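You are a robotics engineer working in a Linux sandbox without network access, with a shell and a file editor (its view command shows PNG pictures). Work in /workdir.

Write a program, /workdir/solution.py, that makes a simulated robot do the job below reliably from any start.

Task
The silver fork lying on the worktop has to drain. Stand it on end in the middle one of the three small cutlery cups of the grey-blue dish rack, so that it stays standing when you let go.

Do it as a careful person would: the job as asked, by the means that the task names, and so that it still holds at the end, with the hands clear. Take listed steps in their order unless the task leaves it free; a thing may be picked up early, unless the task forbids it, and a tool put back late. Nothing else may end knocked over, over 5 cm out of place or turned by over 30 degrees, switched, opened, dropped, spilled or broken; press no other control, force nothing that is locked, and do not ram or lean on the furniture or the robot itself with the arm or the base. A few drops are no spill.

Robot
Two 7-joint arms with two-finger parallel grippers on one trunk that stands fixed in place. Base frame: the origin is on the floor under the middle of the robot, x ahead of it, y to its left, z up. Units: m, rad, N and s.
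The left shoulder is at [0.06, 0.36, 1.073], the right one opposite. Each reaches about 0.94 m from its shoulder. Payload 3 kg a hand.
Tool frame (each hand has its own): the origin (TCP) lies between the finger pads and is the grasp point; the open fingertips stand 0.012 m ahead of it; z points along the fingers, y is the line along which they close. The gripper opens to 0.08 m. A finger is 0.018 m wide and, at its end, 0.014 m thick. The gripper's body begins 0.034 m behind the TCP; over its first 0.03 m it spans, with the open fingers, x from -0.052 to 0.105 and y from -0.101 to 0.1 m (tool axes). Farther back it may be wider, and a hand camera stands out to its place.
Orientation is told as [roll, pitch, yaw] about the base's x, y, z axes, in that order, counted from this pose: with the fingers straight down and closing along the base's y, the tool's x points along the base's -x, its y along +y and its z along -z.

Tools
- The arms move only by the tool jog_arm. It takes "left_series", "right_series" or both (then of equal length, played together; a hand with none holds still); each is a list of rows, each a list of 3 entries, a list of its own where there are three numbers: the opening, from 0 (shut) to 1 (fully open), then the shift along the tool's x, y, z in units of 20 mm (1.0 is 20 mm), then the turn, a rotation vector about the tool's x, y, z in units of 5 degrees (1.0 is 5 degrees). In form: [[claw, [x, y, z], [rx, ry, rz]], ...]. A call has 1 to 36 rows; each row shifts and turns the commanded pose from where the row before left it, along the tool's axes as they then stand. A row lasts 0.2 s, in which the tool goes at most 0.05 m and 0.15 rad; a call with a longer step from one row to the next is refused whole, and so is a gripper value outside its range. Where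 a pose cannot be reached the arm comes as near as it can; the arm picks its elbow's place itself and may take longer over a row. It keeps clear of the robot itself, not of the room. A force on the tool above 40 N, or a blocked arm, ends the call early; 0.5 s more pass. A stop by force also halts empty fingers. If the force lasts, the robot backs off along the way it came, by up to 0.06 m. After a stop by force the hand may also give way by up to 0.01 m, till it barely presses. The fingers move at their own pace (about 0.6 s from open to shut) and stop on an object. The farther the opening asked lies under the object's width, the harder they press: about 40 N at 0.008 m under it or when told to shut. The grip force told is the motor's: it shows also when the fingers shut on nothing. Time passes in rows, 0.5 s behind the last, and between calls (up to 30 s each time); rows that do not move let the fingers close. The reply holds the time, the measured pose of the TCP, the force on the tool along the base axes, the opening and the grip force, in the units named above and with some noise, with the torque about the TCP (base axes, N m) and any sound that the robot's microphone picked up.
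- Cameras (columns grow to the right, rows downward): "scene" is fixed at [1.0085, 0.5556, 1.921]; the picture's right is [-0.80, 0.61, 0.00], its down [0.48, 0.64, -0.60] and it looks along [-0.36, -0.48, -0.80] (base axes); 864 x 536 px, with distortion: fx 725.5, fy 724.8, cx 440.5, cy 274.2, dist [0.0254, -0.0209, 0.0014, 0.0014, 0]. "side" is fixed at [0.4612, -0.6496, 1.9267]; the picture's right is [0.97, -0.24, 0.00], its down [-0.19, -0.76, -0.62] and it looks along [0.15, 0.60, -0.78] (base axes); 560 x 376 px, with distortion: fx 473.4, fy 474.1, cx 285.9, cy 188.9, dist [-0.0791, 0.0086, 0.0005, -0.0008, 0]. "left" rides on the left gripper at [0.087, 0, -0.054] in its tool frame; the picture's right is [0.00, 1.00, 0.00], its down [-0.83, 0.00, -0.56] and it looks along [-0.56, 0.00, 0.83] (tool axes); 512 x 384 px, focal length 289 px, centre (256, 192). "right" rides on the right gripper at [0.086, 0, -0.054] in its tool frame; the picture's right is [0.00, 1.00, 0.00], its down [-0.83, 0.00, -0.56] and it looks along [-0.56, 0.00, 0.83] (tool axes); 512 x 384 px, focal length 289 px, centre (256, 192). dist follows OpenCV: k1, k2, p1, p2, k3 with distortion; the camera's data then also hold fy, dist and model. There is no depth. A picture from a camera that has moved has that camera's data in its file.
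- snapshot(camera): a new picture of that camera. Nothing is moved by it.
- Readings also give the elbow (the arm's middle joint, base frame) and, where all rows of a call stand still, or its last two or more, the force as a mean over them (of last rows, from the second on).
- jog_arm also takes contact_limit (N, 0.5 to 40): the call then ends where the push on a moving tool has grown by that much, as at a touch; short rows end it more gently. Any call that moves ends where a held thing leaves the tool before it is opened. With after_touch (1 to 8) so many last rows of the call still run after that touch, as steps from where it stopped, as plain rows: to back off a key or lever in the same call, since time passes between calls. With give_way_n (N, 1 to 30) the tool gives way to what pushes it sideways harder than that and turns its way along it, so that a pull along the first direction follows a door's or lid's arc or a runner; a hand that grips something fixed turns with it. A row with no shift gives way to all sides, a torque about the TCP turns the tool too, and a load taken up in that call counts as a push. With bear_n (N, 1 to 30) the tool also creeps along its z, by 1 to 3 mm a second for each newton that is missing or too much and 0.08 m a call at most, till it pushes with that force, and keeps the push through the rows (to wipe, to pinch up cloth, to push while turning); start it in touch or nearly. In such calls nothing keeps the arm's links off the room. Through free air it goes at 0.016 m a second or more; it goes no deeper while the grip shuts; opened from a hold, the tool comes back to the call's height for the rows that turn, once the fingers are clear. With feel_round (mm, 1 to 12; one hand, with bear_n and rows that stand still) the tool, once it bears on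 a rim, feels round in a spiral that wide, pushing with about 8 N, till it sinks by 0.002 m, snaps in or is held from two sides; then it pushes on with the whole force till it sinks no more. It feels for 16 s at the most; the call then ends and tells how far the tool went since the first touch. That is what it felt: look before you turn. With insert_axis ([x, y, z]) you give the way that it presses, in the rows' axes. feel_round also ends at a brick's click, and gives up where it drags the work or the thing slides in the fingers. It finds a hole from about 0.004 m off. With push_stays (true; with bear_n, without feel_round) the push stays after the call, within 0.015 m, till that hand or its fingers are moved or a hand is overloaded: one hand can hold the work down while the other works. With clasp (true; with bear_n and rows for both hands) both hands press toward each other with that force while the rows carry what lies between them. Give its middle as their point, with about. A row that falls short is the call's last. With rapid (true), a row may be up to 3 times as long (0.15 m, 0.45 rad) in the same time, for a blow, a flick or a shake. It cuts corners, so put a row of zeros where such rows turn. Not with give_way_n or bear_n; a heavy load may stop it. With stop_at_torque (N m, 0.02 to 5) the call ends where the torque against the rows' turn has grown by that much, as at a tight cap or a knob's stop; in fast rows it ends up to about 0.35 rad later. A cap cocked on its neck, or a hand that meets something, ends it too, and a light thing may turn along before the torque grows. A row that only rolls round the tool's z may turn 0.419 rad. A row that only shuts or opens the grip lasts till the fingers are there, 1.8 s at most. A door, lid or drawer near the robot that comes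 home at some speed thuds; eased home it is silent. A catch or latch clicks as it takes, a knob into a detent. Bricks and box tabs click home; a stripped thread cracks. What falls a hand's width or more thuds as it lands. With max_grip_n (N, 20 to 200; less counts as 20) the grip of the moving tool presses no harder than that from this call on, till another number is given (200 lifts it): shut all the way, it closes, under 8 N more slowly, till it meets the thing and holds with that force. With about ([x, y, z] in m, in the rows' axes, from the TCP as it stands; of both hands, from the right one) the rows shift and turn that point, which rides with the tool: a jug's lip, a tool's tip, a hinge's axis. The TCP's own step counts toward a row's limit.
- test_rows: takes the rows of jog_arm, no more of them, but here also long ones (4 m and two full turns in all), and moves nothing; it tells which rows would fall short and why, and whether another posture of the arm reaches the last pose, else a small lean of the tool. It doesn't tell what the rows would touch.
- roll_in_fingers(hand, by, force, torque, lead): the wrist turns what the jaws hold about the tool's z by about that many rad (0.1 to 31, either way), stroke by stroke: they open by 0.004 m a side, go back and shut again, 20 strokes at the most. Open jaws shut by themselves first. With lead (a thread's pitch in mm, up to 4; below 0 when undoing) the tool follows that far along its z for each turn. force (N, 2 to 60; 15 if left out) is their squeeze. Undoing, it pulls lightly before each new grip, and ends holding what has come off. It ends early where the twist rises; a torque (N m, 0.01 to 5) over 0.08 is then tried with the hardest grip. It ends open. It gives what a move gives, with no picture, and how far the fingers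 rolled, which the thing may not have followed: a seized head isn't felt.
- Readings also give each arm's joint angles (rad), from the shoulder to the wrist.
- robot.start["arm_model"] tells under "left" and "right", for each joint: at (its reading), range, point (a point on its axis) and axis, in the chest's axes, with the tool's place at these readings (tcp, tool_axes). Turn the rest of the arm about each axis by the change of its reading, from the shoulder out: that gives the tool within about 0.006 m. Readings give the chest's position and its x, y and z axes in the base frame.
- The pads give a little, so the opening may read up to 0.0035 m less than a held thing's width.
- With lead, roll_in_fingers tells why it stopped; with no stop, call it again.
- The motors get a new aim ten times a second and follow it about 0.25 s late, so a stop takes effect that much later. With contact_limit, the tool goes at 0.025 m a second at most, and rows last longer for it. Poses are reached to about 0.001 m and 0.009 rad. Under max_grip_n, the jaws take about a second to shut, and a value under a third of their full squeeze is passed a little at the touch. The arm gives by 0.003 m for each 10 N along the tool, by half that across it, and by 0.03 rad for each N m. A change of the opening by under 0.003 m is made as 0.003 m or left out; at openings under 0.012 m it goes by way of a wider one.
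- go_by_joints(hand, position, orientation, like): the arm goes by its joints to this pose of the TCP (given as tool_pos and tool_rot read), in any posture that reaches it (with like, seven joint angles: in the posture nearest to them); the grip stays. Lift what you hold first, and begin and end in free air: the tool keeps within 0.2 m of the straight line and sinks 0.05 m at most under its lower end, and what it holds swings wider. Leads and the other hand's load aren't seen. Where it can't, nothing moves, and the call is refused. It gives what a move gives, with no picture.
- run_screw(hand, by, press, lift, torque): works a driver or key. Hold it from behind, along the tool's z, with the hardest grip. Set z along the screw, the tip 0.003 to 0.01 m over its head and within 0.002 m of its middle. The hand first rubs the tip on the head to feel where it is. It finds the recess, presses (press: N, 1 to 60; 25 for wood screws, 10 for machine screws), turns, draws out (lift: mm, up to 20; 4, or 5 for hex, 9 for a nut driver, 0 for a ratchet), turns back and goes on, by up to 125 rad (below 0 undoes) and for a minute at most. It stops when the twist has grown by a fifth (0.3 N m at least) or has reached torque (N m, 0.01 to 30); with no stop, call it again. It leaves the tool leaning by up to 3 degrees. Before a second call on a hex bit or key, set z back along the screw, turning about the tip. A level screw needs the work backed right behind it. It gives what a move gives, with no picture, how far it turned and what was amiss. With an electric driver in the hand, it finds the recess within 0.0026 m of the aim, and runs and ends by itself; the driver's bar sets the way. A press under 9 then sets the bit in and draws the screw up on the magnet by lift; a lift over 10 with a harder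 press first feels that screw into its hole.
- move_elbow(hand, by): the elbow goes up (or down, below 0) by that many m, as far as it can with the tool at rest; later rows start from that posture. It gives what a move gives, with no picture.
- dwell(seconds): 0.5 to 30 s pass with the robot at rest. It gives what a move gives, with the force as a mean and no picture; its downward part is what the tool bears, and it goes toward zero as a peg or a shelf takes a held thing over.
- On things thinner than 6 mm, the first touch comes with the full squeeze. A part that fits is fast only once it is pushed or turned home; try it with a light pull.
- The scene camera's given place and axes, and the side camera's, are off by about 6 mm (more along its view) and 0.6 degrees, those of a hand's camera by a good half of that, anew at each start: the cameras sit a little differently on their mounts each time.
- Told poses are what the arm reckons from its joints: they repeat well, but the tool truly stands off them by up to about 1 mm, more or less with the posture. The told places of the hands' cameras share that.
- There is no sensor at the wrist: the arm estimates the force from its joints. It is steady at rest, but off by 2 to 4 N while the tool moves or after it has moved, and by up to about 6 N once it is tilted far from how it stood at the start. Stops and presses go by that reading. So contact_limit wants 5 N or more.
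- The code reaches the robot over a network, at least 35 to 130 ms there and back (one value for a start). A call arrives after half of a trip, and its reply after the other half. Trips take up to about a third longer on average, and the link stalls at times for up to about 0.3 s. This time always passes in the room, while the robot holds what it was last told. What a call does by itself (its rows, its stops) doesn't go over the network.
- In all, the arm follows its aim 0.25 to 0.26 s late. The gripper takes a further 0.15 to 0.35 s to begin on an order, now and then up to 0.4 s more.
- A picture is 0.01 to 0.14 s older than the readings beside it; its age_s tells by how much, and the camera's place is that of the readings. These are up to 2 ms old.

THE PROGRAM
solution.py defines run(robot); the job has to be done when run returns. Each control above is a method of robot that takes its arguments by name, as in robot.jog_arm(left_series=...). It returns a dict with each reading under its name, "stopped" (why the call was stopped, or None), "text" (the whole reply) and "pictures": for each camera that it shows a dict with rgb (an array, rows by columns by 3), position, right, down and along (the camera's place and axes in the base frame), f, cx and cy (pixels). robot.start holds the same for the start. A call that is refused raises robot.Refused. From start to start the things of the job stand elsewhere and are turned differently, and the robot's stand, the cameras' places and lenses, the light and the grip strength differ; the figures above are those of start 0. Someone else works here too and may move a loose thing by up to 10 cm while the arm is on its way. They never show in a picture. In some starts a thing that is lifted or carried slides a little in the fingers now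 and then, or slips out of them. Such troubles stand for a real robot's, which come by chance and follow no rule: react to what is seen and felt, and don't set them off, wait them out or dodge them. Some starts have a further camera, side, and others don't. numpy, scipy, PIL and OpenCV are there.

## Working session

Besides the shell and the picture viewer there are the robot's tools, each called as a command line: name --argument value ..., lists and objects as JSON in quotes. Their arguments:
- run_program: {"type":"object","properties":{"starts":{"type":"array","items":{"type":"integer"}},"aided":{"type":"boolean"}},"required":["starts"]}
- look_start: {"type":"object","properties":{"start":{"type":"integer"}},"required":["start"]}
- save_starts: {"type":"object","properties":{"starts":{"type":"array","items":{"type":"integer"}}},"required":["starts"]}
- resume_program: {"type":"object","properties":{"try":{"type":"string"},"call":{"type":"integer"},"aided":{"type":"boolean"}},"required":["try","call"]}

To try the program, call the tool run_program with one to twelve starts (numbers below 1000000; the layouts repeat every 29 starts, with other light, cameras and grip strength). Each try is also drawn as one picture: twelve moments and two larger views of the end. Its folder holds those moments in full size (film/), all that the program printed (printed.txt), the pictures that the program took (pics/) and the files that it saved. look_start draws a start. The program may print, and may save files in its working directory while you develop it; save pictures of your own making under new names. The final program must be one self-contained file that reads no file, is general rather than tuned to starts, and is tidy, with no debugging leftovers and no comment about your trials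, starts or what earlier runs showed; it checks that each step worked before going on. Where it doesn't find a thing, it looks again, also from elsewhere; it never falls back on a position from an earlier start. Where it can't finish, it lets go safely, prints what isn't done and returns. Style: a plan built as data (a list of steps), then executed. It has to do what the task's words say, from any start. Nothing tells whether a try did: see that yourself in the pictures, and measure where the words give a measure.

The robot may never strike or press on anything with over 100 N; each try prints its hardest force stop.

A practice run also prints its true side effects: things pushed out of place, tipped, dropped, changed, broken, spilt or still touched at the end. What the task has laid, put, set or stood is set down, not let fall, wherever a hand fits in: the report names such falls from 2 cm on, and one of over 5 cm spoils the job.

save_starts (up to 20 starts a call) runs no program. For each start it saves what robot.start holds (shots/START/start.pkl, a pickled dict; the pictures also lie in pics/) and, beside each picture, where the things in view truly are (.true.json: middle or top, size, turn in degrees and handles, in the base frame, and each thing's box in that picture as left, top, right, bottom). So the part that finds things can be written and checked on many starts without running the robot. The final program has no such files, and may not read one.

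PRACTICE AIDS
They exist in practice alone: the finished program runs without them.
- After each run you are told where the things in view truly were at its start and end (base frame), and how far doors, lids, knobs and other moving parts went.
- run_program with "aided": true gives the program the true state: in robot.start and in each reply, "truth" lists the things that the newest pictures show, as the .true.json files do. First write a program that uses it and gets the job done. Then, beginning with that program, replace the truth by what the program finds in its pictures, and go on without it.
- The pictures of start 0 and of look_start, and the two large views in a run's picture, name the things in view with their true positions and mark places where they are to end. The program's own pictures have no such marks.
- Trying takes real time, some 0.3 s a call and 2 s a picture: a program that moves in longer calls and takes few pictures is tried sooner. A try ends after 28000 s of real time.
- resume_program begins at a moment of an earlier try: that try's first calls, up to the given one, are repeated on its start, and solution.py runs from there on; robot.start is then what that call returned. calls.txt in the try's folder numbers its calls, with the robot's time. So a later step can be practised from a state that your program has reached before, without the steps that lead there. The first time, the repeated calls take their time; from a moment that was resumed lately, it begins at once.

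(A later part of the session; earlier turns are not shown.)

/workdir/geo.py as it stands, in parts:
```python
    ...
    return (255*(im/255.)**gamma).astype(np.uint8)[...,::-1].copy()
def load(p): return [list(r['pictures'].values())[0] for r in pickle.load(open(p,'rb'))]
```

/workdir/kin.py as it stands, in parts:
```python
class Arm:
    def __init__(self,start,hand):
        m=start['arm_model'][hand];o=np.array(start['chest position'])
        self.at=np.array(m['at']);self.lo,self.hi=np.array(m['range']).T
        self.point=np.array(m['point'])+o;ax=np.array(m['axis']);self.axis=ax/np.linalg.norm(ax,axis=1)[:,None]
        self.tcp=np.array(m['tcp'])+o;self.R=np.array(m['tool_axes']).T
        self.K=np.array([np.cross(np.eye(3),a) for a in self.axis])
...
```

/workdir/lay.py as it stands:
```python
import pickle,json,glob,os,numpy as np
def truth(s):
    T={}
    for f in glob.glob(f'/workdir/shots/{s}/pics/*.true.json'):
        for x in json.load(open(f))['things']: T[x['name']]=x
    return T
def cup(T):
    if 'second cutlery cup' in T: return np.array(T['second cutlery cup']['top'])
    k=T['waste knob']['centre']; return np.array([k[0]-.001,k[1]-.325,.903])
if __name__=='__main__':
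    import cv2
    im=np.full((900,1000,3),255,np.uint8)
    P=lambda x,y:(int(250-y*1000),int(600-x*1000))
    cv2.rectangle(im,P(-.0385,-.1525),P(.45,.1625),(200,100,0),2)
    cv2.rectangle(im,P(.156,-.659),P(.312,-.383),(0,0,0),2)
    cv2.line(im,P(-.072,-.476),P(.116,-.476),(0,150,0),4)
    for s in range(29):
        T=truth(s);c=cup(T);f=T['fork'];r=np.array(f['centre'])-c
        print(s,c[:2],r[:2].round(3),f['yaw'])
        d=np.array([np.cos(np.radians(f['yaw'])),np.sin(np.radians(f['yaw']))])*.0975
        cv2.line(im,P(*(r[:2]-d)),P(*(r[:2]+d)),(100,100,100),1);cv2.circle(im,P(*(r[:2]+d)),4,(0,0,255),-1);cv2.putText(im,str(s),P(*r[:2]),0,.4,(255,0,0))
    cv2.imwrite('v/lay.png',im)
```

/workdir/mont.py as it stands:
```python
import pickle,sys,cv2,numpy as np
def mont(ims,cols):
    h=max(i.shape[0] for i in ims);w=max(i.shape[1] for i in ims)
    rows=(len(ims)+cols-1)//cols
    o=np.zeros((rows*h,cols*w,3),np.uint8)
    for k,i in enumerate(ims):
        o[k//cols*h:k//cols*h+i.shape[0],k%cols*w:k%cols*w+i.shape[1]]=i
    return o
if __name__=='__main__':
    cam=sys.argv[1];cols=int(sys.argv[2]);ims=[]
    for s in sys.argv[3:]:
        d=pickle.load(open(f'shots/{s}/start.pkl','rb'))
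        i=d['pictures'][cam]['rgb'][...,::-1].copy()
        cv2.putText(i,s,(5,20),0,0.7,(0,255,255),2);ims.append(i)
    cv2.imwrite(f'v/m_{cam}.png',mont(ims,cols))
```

View /workdir/v/a.png

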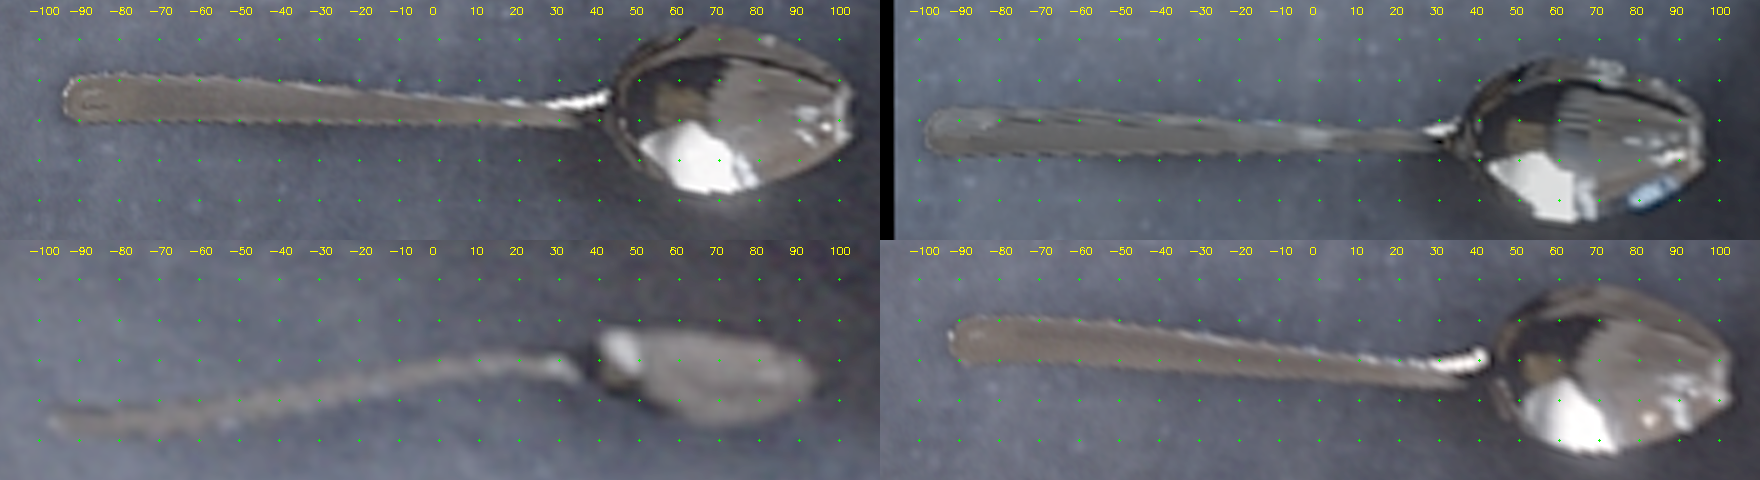

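```bash
cd /workdir; cat > p0_head.py <<'E'
"""Stand the fork on end in the middle cutlery cup of the dish rack.

The hand cameras find the rack, the toaster, the spoon and the fork by matching
their outlines to the pictures. From what is seen a plan is built, as a list of
steps, and then executed. A fork that lies badly is first nudged or turned on
the worktop. When a step's check fails, the robot looks again and plans anew.
"""
import itertools
from collections import namedtuple

import cv2
import numpy as np
from scipy.spatial.transform import Rotation

X, Y, Z = np.eye(3)
FINGERS_DOWN = np.diag([-1.0, 1.0, -1.0])
WORKTOP = 0.90                  # height of a worktop; the fingers feel for it before each grasp
RACK_HEIGHT = 0.088
CUP_DEPTH = 0.085

# Shapes of the cutlery lying face up, in mm: place along it, half width, height.
FORK_SHAPE = np.array([
    (-97.5, 0.5, 3.0), (-96, 3.2, 2.9), (-92, 5.3, 2.7), (-80, 5.4, 2.5), (-70, 5.2, 3.0),
    (-50, 4.7, 5.5), (-30, 3.9, 8.5), (-10, 2.9, 10.5), (10, 2.2, 12.0), (18, 3.0, 11.7),
    (25, 6.0, 10.2), (32, 9.0, 7.8), (40, 11.7, 4.7), (47, 12.5, 3.0), (58, 12.2, 2.0),
    (68, 11.8, 4.0), (78, 11.4, 9.0), (88, 11.0, 16.0), (97, 10.7, 21.5)]) / 1000
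SPOON_SHAPE = np.array([
    (-94.5, 0.5, 3.0), (-92, 4.0, 3.0), (-86, 6.0, 3.0), (-60, 5.7, 6.0), (-30, 4.7, 11.0),
    (0, 3.4, 16.0), (20, 2.5, 17.0), (34, 2.6, 15.0), (39, 4.0, 14.0), (44, 11.0, 13.0),
    (52, 16.5, 13.0), (65, 19.5, 13.0), (78, 17.0, 13.0), (88, 11.5, 13.0),
    (94.5, 4.0, 13.0)]) / 1000


class Setback(Exception):
    """A step did not work; the robot has to look again and plan anew."""


# ---------------------------------------------------------------- geometry

def turn(axis, degrees):
    return Rotation.from_rotvec(np.radians(degrees) * np.asarray(axis, float)).as_matrix()


def frame(position=(0, 0, 0), axes=np.eye(3)):
    pose = np.eye(4)
    pose[:3, :3], pose[:3, 3] = axes, position
    return pose


def shifted(pose, by):
    return frame(by) @ pose


def carry(pose, points):
    """Points given in a pose's own axes (or in those of many poses), in the outer frame."""
    return np.asarray(points) @ np.swapaxes(pose[..., :3, :3], -1, -2) + pose[..., None, :3, 3]


def heading(pose):
    return np.degrees(np.arctan2(pose[1, 0], pose[0, 0]))


def gap_between(first, second):
    """The distance (m) and the angle (degrees) between two poses."""
    angle = Rotation.from_matrix(first[:3, :3].T @ second[:3, :3]).magnitude()
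    return np.linalg.norm(first[:3, 3] - second[:3, 3]), np.degrees(angle)


def spine(shape, along):
    """Points on the middle line of a piece of cutlery."""
    along = np.asarray(along, float)
    return np.stack([along, 0 * along, np.interp(along, shape[:, 0], shape[:, 2])], -1)


def half_width(shape, along):
    return np.interp(along, shape[:, 0], shape[:, 1])


E
cat > p1_vision.py <<'E'
# ---------------------------------------------------------------- vision

# Short pieces of line that a picture should show (weight above 0) or not show (below 0).
Outline = namedtuple("Outline", "points tangents weights")
Match = namedtuple("Match", "score pose")


def outline(strokes, spacing):
    """An outline from (polyline, weight) pairs."""
    points, tangents, weights = [], [], []
    for line, weight in strokes:
        run = np.r_[0, np.cumsum(np.linalg.norm(np.diff(line, axis=0), axis=1))]
        marks = np.linspace(0, run[-1], max(2, round(run[-1] / spacing) + 1))
        ends = np.stack([np.interp(marks, run, column) for column in np.transpose(line)], -1)
        steps = np.diff(ends, axis=0)
        lengths = np.linalg.norm(steps, axis=1)
        points.append(ends[:-1] + steps / 2)
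        tangents.append(steps / lengths[:, None])
        weights.append(weight * lengths)
    weights = np.concatenate(weights)
    return Outline(np.vstack(points), np.vstack(tangents), weights / weights[weights > 0].sum())


def cutlery_strokes(shape, halo):
    """Both sides of a piece of cutlery, with a band free of edges around it."""
    middle, side = spine(shape, shape[:, 0]), shape[:, 1:2] * Y
    strokes = []
    for sign in (-1, 1):
        strokes.append((middle + sign * side, 1.0))
        strokes.append((middle + sign * (side + halo * Y), -0.6))
        for end, out in ((2, -X), (-1, X)):
            beyond = middle[end] + sign * side[end] + out * 0.01
            strokes.append((np.array([beyond, beyond + out * 0.015]), -0.6))
    return strokes


def fork_outline(spacing, halo):
    strokes = cutlery_strokes(FORK_SHAPE, halo)
    along = np.linspace(0.052, 0.097, 6)
    for sign in (-1, 1):
        for root, tip in ((0.0018, 0.0023), (0.0054, 0.0043), (0.0090, 0.0088)):
            side = sign * np.linspace(root, tip, len(along))[:, None] * Y
            strokes.append((spine(FORK_SHAPE, along) + side, 0.6))
    return outline(strokes, spacing)


def rounded_box(near, far, right, left, radius):
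    corners = ((far - radius, left - radius), (near + radius, left - radius),
               (near + radius, right + radius), (far - radius, right + radius))
    line = [(x + radius * np.cos(angle), y + radius * np.sin(angle), 0)
            for quarter, (x, y) in enumerate(corners)
            for angle in (quarter + np.linspace(0, 1, 5)) * np.pi / 2]
    return np.array(line + line[:1])


def rack_outline(spacing):
    """The rim of the rack's near end, about the middle of the middle cup's mouth."""
    strokes = [(rounded_box(-0.0235, 0.0235, right, left, 0.013), 1.0)
               for right, left in ((-0.133, -0.048), (-0.035, 0.035), (0.050, 0.138))]
    strokes.append((rounded_box(-0.036, 0.12, -0.151, 0.158, 0.028)[4:16][1:-1], 0.6))
    strokes.append((rounded_box(0.032, 0.12, -0.132, 0.141, 0.022)[4:16][1:-1], 0.6))
    return outline(strokes, spacing)


def edge_field(rgb, valid, blur):
    """For each pixel, how clearly an edge runs there, with its doubled angle as a 2-vector."""
    logs = cv2.GaussianBlur(np.log(rgb.astype(np.float32) + 16), (0, 0), blur)
    tensor = 0
    for channel in (logs.mean(2), logs[..., 0] - logs[..., 2]):
        dx, dy = (cv2.Sobel(channel, cv2.CV_32F, *order) for order in ((1, 0), (0, 1)))
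        energy = dx * dx + dy * dy
        grain = np.percentile(energy[valid], 40) + 1e-4
        tensor = tensor + np.dstack([dy * dy - dx * dx, -2 * dx * dy, energy]) / grain
    return (tensor[..., :2] / (tensor[..., 2:] + 30) * valid[..., None]).astype(np.float32)


class View:
    """A picture of a hand camera, with the camera's place."""

    def __init__(self, picture, correction=0.0):
        self.rgb = np.asarray(picture["rgb"])
        self.eye = np.array(picture["position"]) + correction
        self.axes = np.array([picture[name] for name in ("right", "down", "along")])
        self.focal = picture["f"]
        self.centre = np.array([picture["cx"], picture["cy"]]) - 0.5
        self.size = np.array(self.rgb.shape[1::-1])
        self.edges = edge_field(self.rgb, np.ones(self.rgb.shape[:2], bool), 0.8)

    def pixels(self, points):
        local = (points - self.eye) @ self.axes.T
        depth = np.maximum(local[..., 2:], 1e-3)
        return (self.centre + self.focal * local[..., :2] / depth).astype(np.float32)

    def shows(self, pixels, border=3):
        return np.all((pixels >= border) & (pixels < self.size - border), -1)

    def ray(self, pixel):
        return np.r_[(np.asarray(pixel) - self.centre) / self.focal, 1] @ self.axes

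    def scores(self, shape, poses, blur=0.0):
        """How well the picture shows an outline at each of these poses, from about 0 to 1."""
        field = cv2.GaussianBlur(self.edges, (0, 0), blur) if blur else self.edges
        at = self.pixels(carry(poses, shape.points))
        run = self.pixels(carry(poses, shape.points + 0.001 * shape.tangents)) - at
        angle = 2 * np.arctan2(run[..., 1], run[..., 0])
        found = cv2.remap(field, at, None, cv2.INTER_LINEAR)
        agreement = found[..., 0] * np.cos(angle) + found[..., 1] * np.sin(angle)
        agreement = np.where(shape.weights < 0, np.maximum(agreement, 0), agreement)
        seen = self.shows(at) * shape.weights
        return (agreement * seen).sum(-1) / np.maximum(np.maximum(seen, 0).sum(-1), 0.4)


def search(views, shape, height, area, headings, count=6):
    """The most likely poses of a level outline within an area (x from, x to, y from, y to)."""
    cell, pad, bins, layer = 0.002, 70, 12, 0.0045
    xs, ys = (np.arange(low - pad * cell, high + pad * cell, cell / 2)
              for low, high in (area[:2], area[2:]))
    levels = np.round((shape.points[:, 2] - shape.points[:, 2].min()) / layer).astype(int)
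    maps = {}
    for level in set(levels):
        z = height + shape.points[levels == level, 2].mean()
        plane = np.stack(np.broadcast_arrays(xs[None], ys[:, None], z), -1)
        field = 0
        for view in views:
            at = view.pixels(plane)
            flat = cv2.remap(view.rgb, at, None, cv2.INTER_LINEAR, borderMode=cv2.BORDER_REPLICATE)
            field = field + edge_field(flat, view.shows(at), 1.0) / len(views)
        field = cv2.GaussianBlur(field, (0, 0), 1.2)[::2, ::2]
        for k in range(bins):
            angle = 2 * np.pi * k / bins
            maps[level, k] = field @ np.float32([np.cos(angle), np.sin(angle)])
    rows, columns = (n - 2 * pad for n in field.shape[:2])
    best, best_heading = np.full((rows, columns), -1.0), np.zeros((rows, columns))
    for degrees in headings:
        axes = turn(Z, degrees)
        offsets = np.round(shape.points @ axes.T / cell).astype(int) + pad
        tangents = shape.tangents @ axes.T
        slots = np.round(np.arctan2(tangents[:, 1], tangents[:, 0]) / np.pi * bins).astype(int)
        total = np.zeros((rows, columns), np.float32)
        for (i, j, _), level, k, weight in zip(offsets, levels, slots % bins, shape.weights):
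            total = cv2.scaleAdd(maps[level, k][j:j + rows, i:i + columns], weight, total)
        best_heading[total > best] = degrees
        best = np.maximum(best, total)
    poses = []
    for _ in range(count):
        j, i = np.unravel_index(best.argmax(), best.shape)
        poses.append(frame((xs[2 * (i + pad)], ys[2 * (j + pad)], height),
                           turn(Z, best_heading[j, i])))
        best[max(0, j - 4):j + 5, max(0, i - 4):i + 5] = -1
    return poses


def displaced(pose, moves, pivot):
    """A pose moved by each row of moves: a shift and a rotation vector in its own axes."""
    steps = np.tile(np.eye(4), (len(moves), 1, 1))
    steps[:, :3, :3] = Rotation.from_rotvec(moves[:, 3:]).as_matrix()
    steps[:, :3, 3] = moves[:, :3] + pivot - steps[:, :3, :3] @ pivot
    return pose @ steps


def refine(views, shape, pose, spread, pivot=np.zeros(3), blurs=(2.5, 1.5, 1.0, 0.7, 0.5, 0, 0, 0)):
    """The best match near a pose; spread tells how far off each of its six freedoms may be."""
    random = np.random.default_rng(0)
    spread = np.asarray(spread, float)
    mean, root = np.zeros(6), np.eye(6)
    for blur in blurs:
        draws = np.vstack([mean, mean + random.normal(size=(400, 6)) @ root.T])
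        poses = displaced(pose, draws * spread, pivot)
        scores = np.mean([view.scores(shape, poses, blur) for view in views], 0)
        order = np.argsort(0.004 * (draws[:, spread > 0] ** 2).sum(1) - scores)
        mean = draws[order[0]]
        elite = draws[order[:30]] - mean
        root = np.linalg.cholesky(elite.T @ elite / len(elite) + 1e-4 * np.eye(6))
    return Match(scores[order[0]], poses[order[0]])


FORK, ROUGH_FORK = fork_outline(0.002, 0.005), fork_outline(0.008, 0.007)
SPOON = outline(cutlery_strokes(SPOON_SHAPE, 0.005), 0.002)
ROUGH_SPOON = outline(cutlery_strokes(SPOON_SHAPE, 0.007), 0.008)
RACK, ROUGH_RACK = rack_outline(0.003), rack_outline(0.012)
LEVEL_SPREAD = (0.003, 0.003, 0, 0, 0, 0.03)


def best_match(views, shape, poses, spread=LEVEL_SPREAD):
    return max((refine(views, shape, pose, spread) for pose in poses), key=lambda m: m.score)

E
cat > t2.py <<'E'
import pickle,time,sys
exec(open('p0_head.py').read()+open('p1_vision.py').read().replace('cell, pad, bins, layer = 0.002, 70,','cell, pad, bins, layer = 0.002, 90,'))
from lay import truth,cup
np.set_printoptions(precision=1,suppress=True,linewidth=200)
E=[]
for s in range(40):
    d=pickle.load(open(f'shots/{s}/start.pkl','rb'));T=truth(s);c=cup(T);t=time.time()
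    v=[View(d['pictures']['left'])]
    r=best_match(v,RACK,search(v,ROUGH_RACK,.988,(.5,.95,-.1,.45),range(-20,21,2),3))
    r2=refine(v,RACK,r.pose,(.002,.002,.003,0,0,.01))
    v=[View(d['pictures']['right'])];area=(c[0]-.12,c[0]+.33,c[1]-.62,c[1]-.15)
    ms=[refine(v,FORK,p,LEVEL_SPREAD) for p in search(v,ROUGH_FORK,.9,area,range(0,360,3))];ms.sort(key=lambda m:-m.score);f=ms[0]
    oth=[m.score for m in ms if gap_between(m.pose,f.pose)[0]>.03 or gap_between(m.pose,f.pose)[1]>20]
    sp=best_match(v,SPOON,search(v,ROUGH_SPOON,.9,area,range(0,360,3),3))
    print(s,'rack %.2f'%r.score,(r.pose[:2,3]-c[:2])*1e3,'%.1f'%heading(r.pose),(r2.pose[:3,3]-c-[0,0,.085])*1e3,'fork %.2f'%f.score,(f.pose[:2,3]-T['fork']['centre'][:2])*1e3,'%.1f'%((heading(f.pose)-T['fork']['yaw']+180)%360-180),'2nd %.2f'%max(oth+[0]),'spoon %.2f'%sp.score,(sp.pose[:2,3]-c[:2]-[.022,-.476])*1e3,'%.1fs'%(time.time()-t))
E
python3 t2.py
```

```text
0 rack 0.83 [ 8.8 -0.8] -0.3 [ 6.  -1.5  2.6] fork 0.45 [156.4 126.9] -90.7 2nd 0.43 spoon 0.48 [-0.3 -2.2] 8.3s
1 rack 0.82 [-1.4  5.3] -0.2 [-0.8  5.1 -0.7] fork 0.75 [-4.7 -1.3] 0.6 2nd 0.49 spoon 0.58 [-8.3 -3. ] 8.1s
2 rack 0.66 [-0.2  2.1] -0.8 [ 1.8  2.  -1.7] fork 0.60 [4.5 1.7] 0.4 2nd 0.37 spoon 0.55 [-3.1  1.1] 7.9s
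3 rack 0.77 [-1.6  4.3] 0.1 [-0.6  3.9 -1.3] fork 0.41 [71.8 45.3] 8.1 2nd 0.33 spoon 0.47 [-2.9 -0.1] 9.0s
4 rack 0.69 [-4.  -0.8] -0.0 [-3.6 -0.9 -0.6] fork 0.64 [ 4.5 -0.4] -1.0 2nd 0.40 spoon 0.63 [-0.5  0.8] 8.2s
5 rack 0.73 [-3.   4.6] -0.2 [-2.   4.3 -1.6] fork 0.45 [-235.6   21.7] -26.3 2nd 0.45 spoon 0.62 [-1.8 -0.4] 8.2s
6 rack 0.81 [-3.8  1.1] 0.1 [-1.   1.  -2.8] fork 0.49 [ 51.8 127.5] 11.3 2nd 0.42 spoon 0.56 [-6.5  2.5] 8.3s
7 rack 0.60 [1.1 1.2] -0.2 [ 1.5  1.  -0.3] fork 0.51 [3.2 0.3] 0.1 2nd 0.40 spoon 0.58 [5.2 1.8] 8.4s
8 rack 0.81 [-7.7  6.2] -0.1 [-7.7  6.2  0.1] fork 0.72 [-0.3 -2.2] 0.5 2nd 0.37 spoon 0.51 [-3.3  2.3] 8.3s
9 rack 0.80 [-2.4 -1.2] -0.0 [-1.5 -1.3 -0.9] fork 0.46 [11.6  1.5] -1.4 2nd 0.41 spoon 0.52 [0.4 0.5] 7.7s
10 rack 0.77 [ 0.8 -1.9] 0.1 [ 3.2 -1.9 -2.8] fork 0.73 [-0.5  4.7] 0.2 2nd 0.43 spoon 0.59 [3.7 4.2] 7.9s
11 rack 0.76 [1.8 6.2] 0.3 [ 2.5  5.8 -1.3] fork 0.65 [ 1.3 -2. ] 0.0 2nd 0.41 spoon 0.67 [-2.8  1.4] 7.6s
12 rack 0.65 [-2.6  4.4] -0.3 [-0.2  3.8 -3.5] fork 0.64 [-9.   0.4] 0.0 2nd 0.40 spoon 0.61 [-10.4   1.3] 7.7s
13 rack 0.74 [ 0.8 -0.5] 0.0 [ 1.1 -0.6 -0.4] fork 0.52 [189.6 177. ] -15.4 2nd 0.49 spoon 0.61 [-8.7  1.9] 7.6s
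14 rack 0.77 [2.4 2.7] -0.6 [ 3.2  2.4 -0.9] fork 0.69 [-3.1 -3.6] 0.5 2nd 0.50 spoon 0.58 [-5.2 -1.1] 7.5s
15 rack 0.72 [2.4 1.3] 0.6 [1.7 1.5 0.9] fork 0.44 [-151.8  155.5] 167.0 2nd 0.42 spoon 0.60 [-4.9 -4.3] 7.5s
16 rack 0.84 [-3.8  0.5] 0.0 [-2.5  0.4 -1.2] fork 0.36 [ -56.4 -160.7] -75.6 2nd 0.34 spoon 0.56 [-4.8  3.3] 7.6s
17 rack 0.71 [ 2.5 -3.8] -0.0 [ 1.5 -3.2  0.9] fork 0.49 [ 4.6 -0.7] 0.2 2nd 0.44 spoon 0.55 [ 7.5 -2.4] 7.5s
18 rack 0.78 [-4.1  2.7] -0.3 [-1.9  2.3 -2.5] fork 0.51 [108.6 123.7] -132.1 2nd 0.50 spoon 0.50 [-69.  163.5] 7.6s
19 rack 0.72 [0.1 2.4] 0.1 [-0.4  2.5  0.5] fork 0.34 [-155.5 -108.2] 67.5 2nd 0.33 spoon 0.44 [168.7  23. ] 7.8s
20 rack 0.76 [-3.3  5.9] 0.0 [ 0.9  6.  -4.1] fork 0.48 [-33.  114.3] -156.9 2nd 0.42 spoon 0.59 [-2.3 -1.3] 7.5s
21 rack 0.70 [-3.4  0.2] -0.1 [-4.4  0.6  1.2] fork 0.59 [ 7.1 -0.1] -0.1 2nd 0.39 spoon 0.58 [-16.3 144.8] 7.5s
22 rack 0.82 [ 0.1 -0.7] -0.0 [-1.3 -0.5  1.2] fork 0.50 [155.6 175.3] -77.1 2nd 0.38 spoon 0.43 [-0.9 -2.3] 7.9s
23 rack 0.73 [-1.1  0.4] 0.1 [-1.7  0.8  1. ] fork 0.72 [-0.2 -1.2] -0.4 2nd 0.43 spoon 0.70 [-1.2  2.4] 7.7s
24 rack 0.75 [-5.2  4.9] 0.0 [-0.4  5.9 -5.1] fork 0.45 [-0.7  5.4] 1.3 2nd 0.44 spoon 0.56 [-4.6  0.6] 7.8s
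25 rack 0.60 [-5.  -5.9] -0.1 [ 0.2 -4.1 -5.6] fork 0.63 [-0.1 -0.9] -0.3 2nd 0.42 spoon 0.54 [-0.3 -1.8] 7.9s
26 rack 0.69 [-0.5  3.7] -0.5 [ 1.3  3.2 -1.5] fork 0.51 [-5.2 -0.9] 0.6 2nd 0.42 spoon 0.63 [-9.4  1.1] 7.9s
27 rack 0.70 [0.2 1. ] -0.2 [ 2.5  0.1 -2.9] fork 0.47 [ 1.  -3.2] 0.6 2nd 0.37 spoon 0.56 [ 3.4 -4. ] 7.9s
28 rack 0.80 [1.3 3.8] -0.3 [0.8 4.  0.5] fork 0.63 [ 0.1 -2.1] -0.6 2nd 0.43 spoon 0.61 [0.1 0.4] 7.7s
29 rack 0.55 [-3.2 -1.5] 0.0 [-2.4 -1.8 -0.5] fork 0.58 [7.5 3.6] -0.6 2nd 0.45 spoon 0.56 [ 2.8 -0.3] 7.9s
30 rack 0.79 [2.5 3.1] 0.3 [ 4.3  2.4 -3.3] fork 0.65 [-1.5 -2.7] 0.5 2nd 0.47 spoon 0.61 [-2.2 -2.1] 7.8s
31 rack 0.69 [-1.3  2.1] -0.8 [ 2.7  3.8 -3.5] fork 0.59 [ 2.2 -1.2] -0.0 2nd 0.49 spoon 0.57 [-2.2 -0.7] 7.7s
32 rack 0.73 [3. 1.] 0.4 [1.3 1.7 1.8] fork 0.75 [-2.8 -4.4] -0.5 2nd 0.38 spoon 0.59 [ 1.  -4.3] 8.0s
33 rack 0.77 [-0.7  3.4] 0.2 [-0.9  3.5  0.2] fork 0.58 [0.9 4.5] -0.7 2nd 0.44 spoon 0.62 [-2.8  4.7] 8.2s
34 rack 0.65 [0.4 2. ] 0.3 [ 2.7  3.1 -3.7] fork 0.42 [-104.6 -207.3] -115.9 2nd 0.41 spoon 0.57 [-2.3 -0.3] 7.9s
35 rack 0.76 [-4.6 -0.4] -0.0 [-3.4 -0.2 -0.7] fork 0.48 [-77.4 121.9] 11.4 2nd 0.43 spoon 0.49 [-4.8 -4.2] 7.9s
36 rack 0.52 [ -6.9 108.7] 0.1 [ -5.4 109.1  -1.1] fork 0.61 [0.6 3.8] -0.9 2nd 0.48 spoon 0.66 [1.  1.2] 7.3s
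37 rack 0.80 [-2.6  0.6] -0.0 [-3.8  1.2  1.2] fork 0.52 [ 1.8 -7.3] 0.1 2nd 0.44 spoon 0.51 [-36.7 249.6] 7.7s
38 rack 0.81 [-0.4  2. ] -0.3 [-1.4  2.6  1.4] fork 0.41 [ -8.3 -85.6] -23.6 2nd 0.36 spoon 0.47 [ 12.  100.8] 7.4s
39 rack 0.72 [-2.7  0.2] -0.4 [-0.8 -0.3 -2. ] fork 0.76 [ 2.5 -1.9] -0.8 2nd 0.43 spoon 0.63 [ 4.9 -2.8] 7.5s
```

```bash
cd /workdir; cat > t3.py <<'E'
import pickle
exec(open('p0_head.py').read()+open('p1_vision.py').read())
from mont import mont
def tool(d,h): return frame(d[h+'_tool_pos'],Rotation.from_euler('xyz',d[h+'_tool_rot']).as_matrix()@FINGERS_DOWN)
ims=[]
for s,h in ((1,'left'),(4,'right'),(8,'left'),(12,'right')):
    d=pickle.load(open(f'shots/{s}/start.pkl','rb'));v=View(d['pictures'][h]);T=tool(d,h)
    im=cv2.resize((255*(v.rgb[260:,:,::-1]/255.)**.6).astype(np.uint8),None,fx=4,fy=4,interpolation=cv2.INTER_CUBIC)
    for sg in (-1,1):
        for p in [(.009,.0415,.012),(.009,.054,.012),(.009,.0415,-.006),(.009,.054,-.006),(-.009,.0415,.012),(-.009,.0415,-.006),(.0105,.066,-.025)]:
            u=(v.pixels(carry(T,[np.array(p)*[1,sg,1]]))[0]+.5-[0,260])*4
            cv2.circle(im,tuple(u.astype(int)),2,(0,0,255),-1)
    ims.append(np.hstack([im[:,:760],im[:,-760:]]))
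cv2.imwrite('v/a.png',mont(ims[:3],1))
E
python3 t3.py
```

```text
(no output)
```

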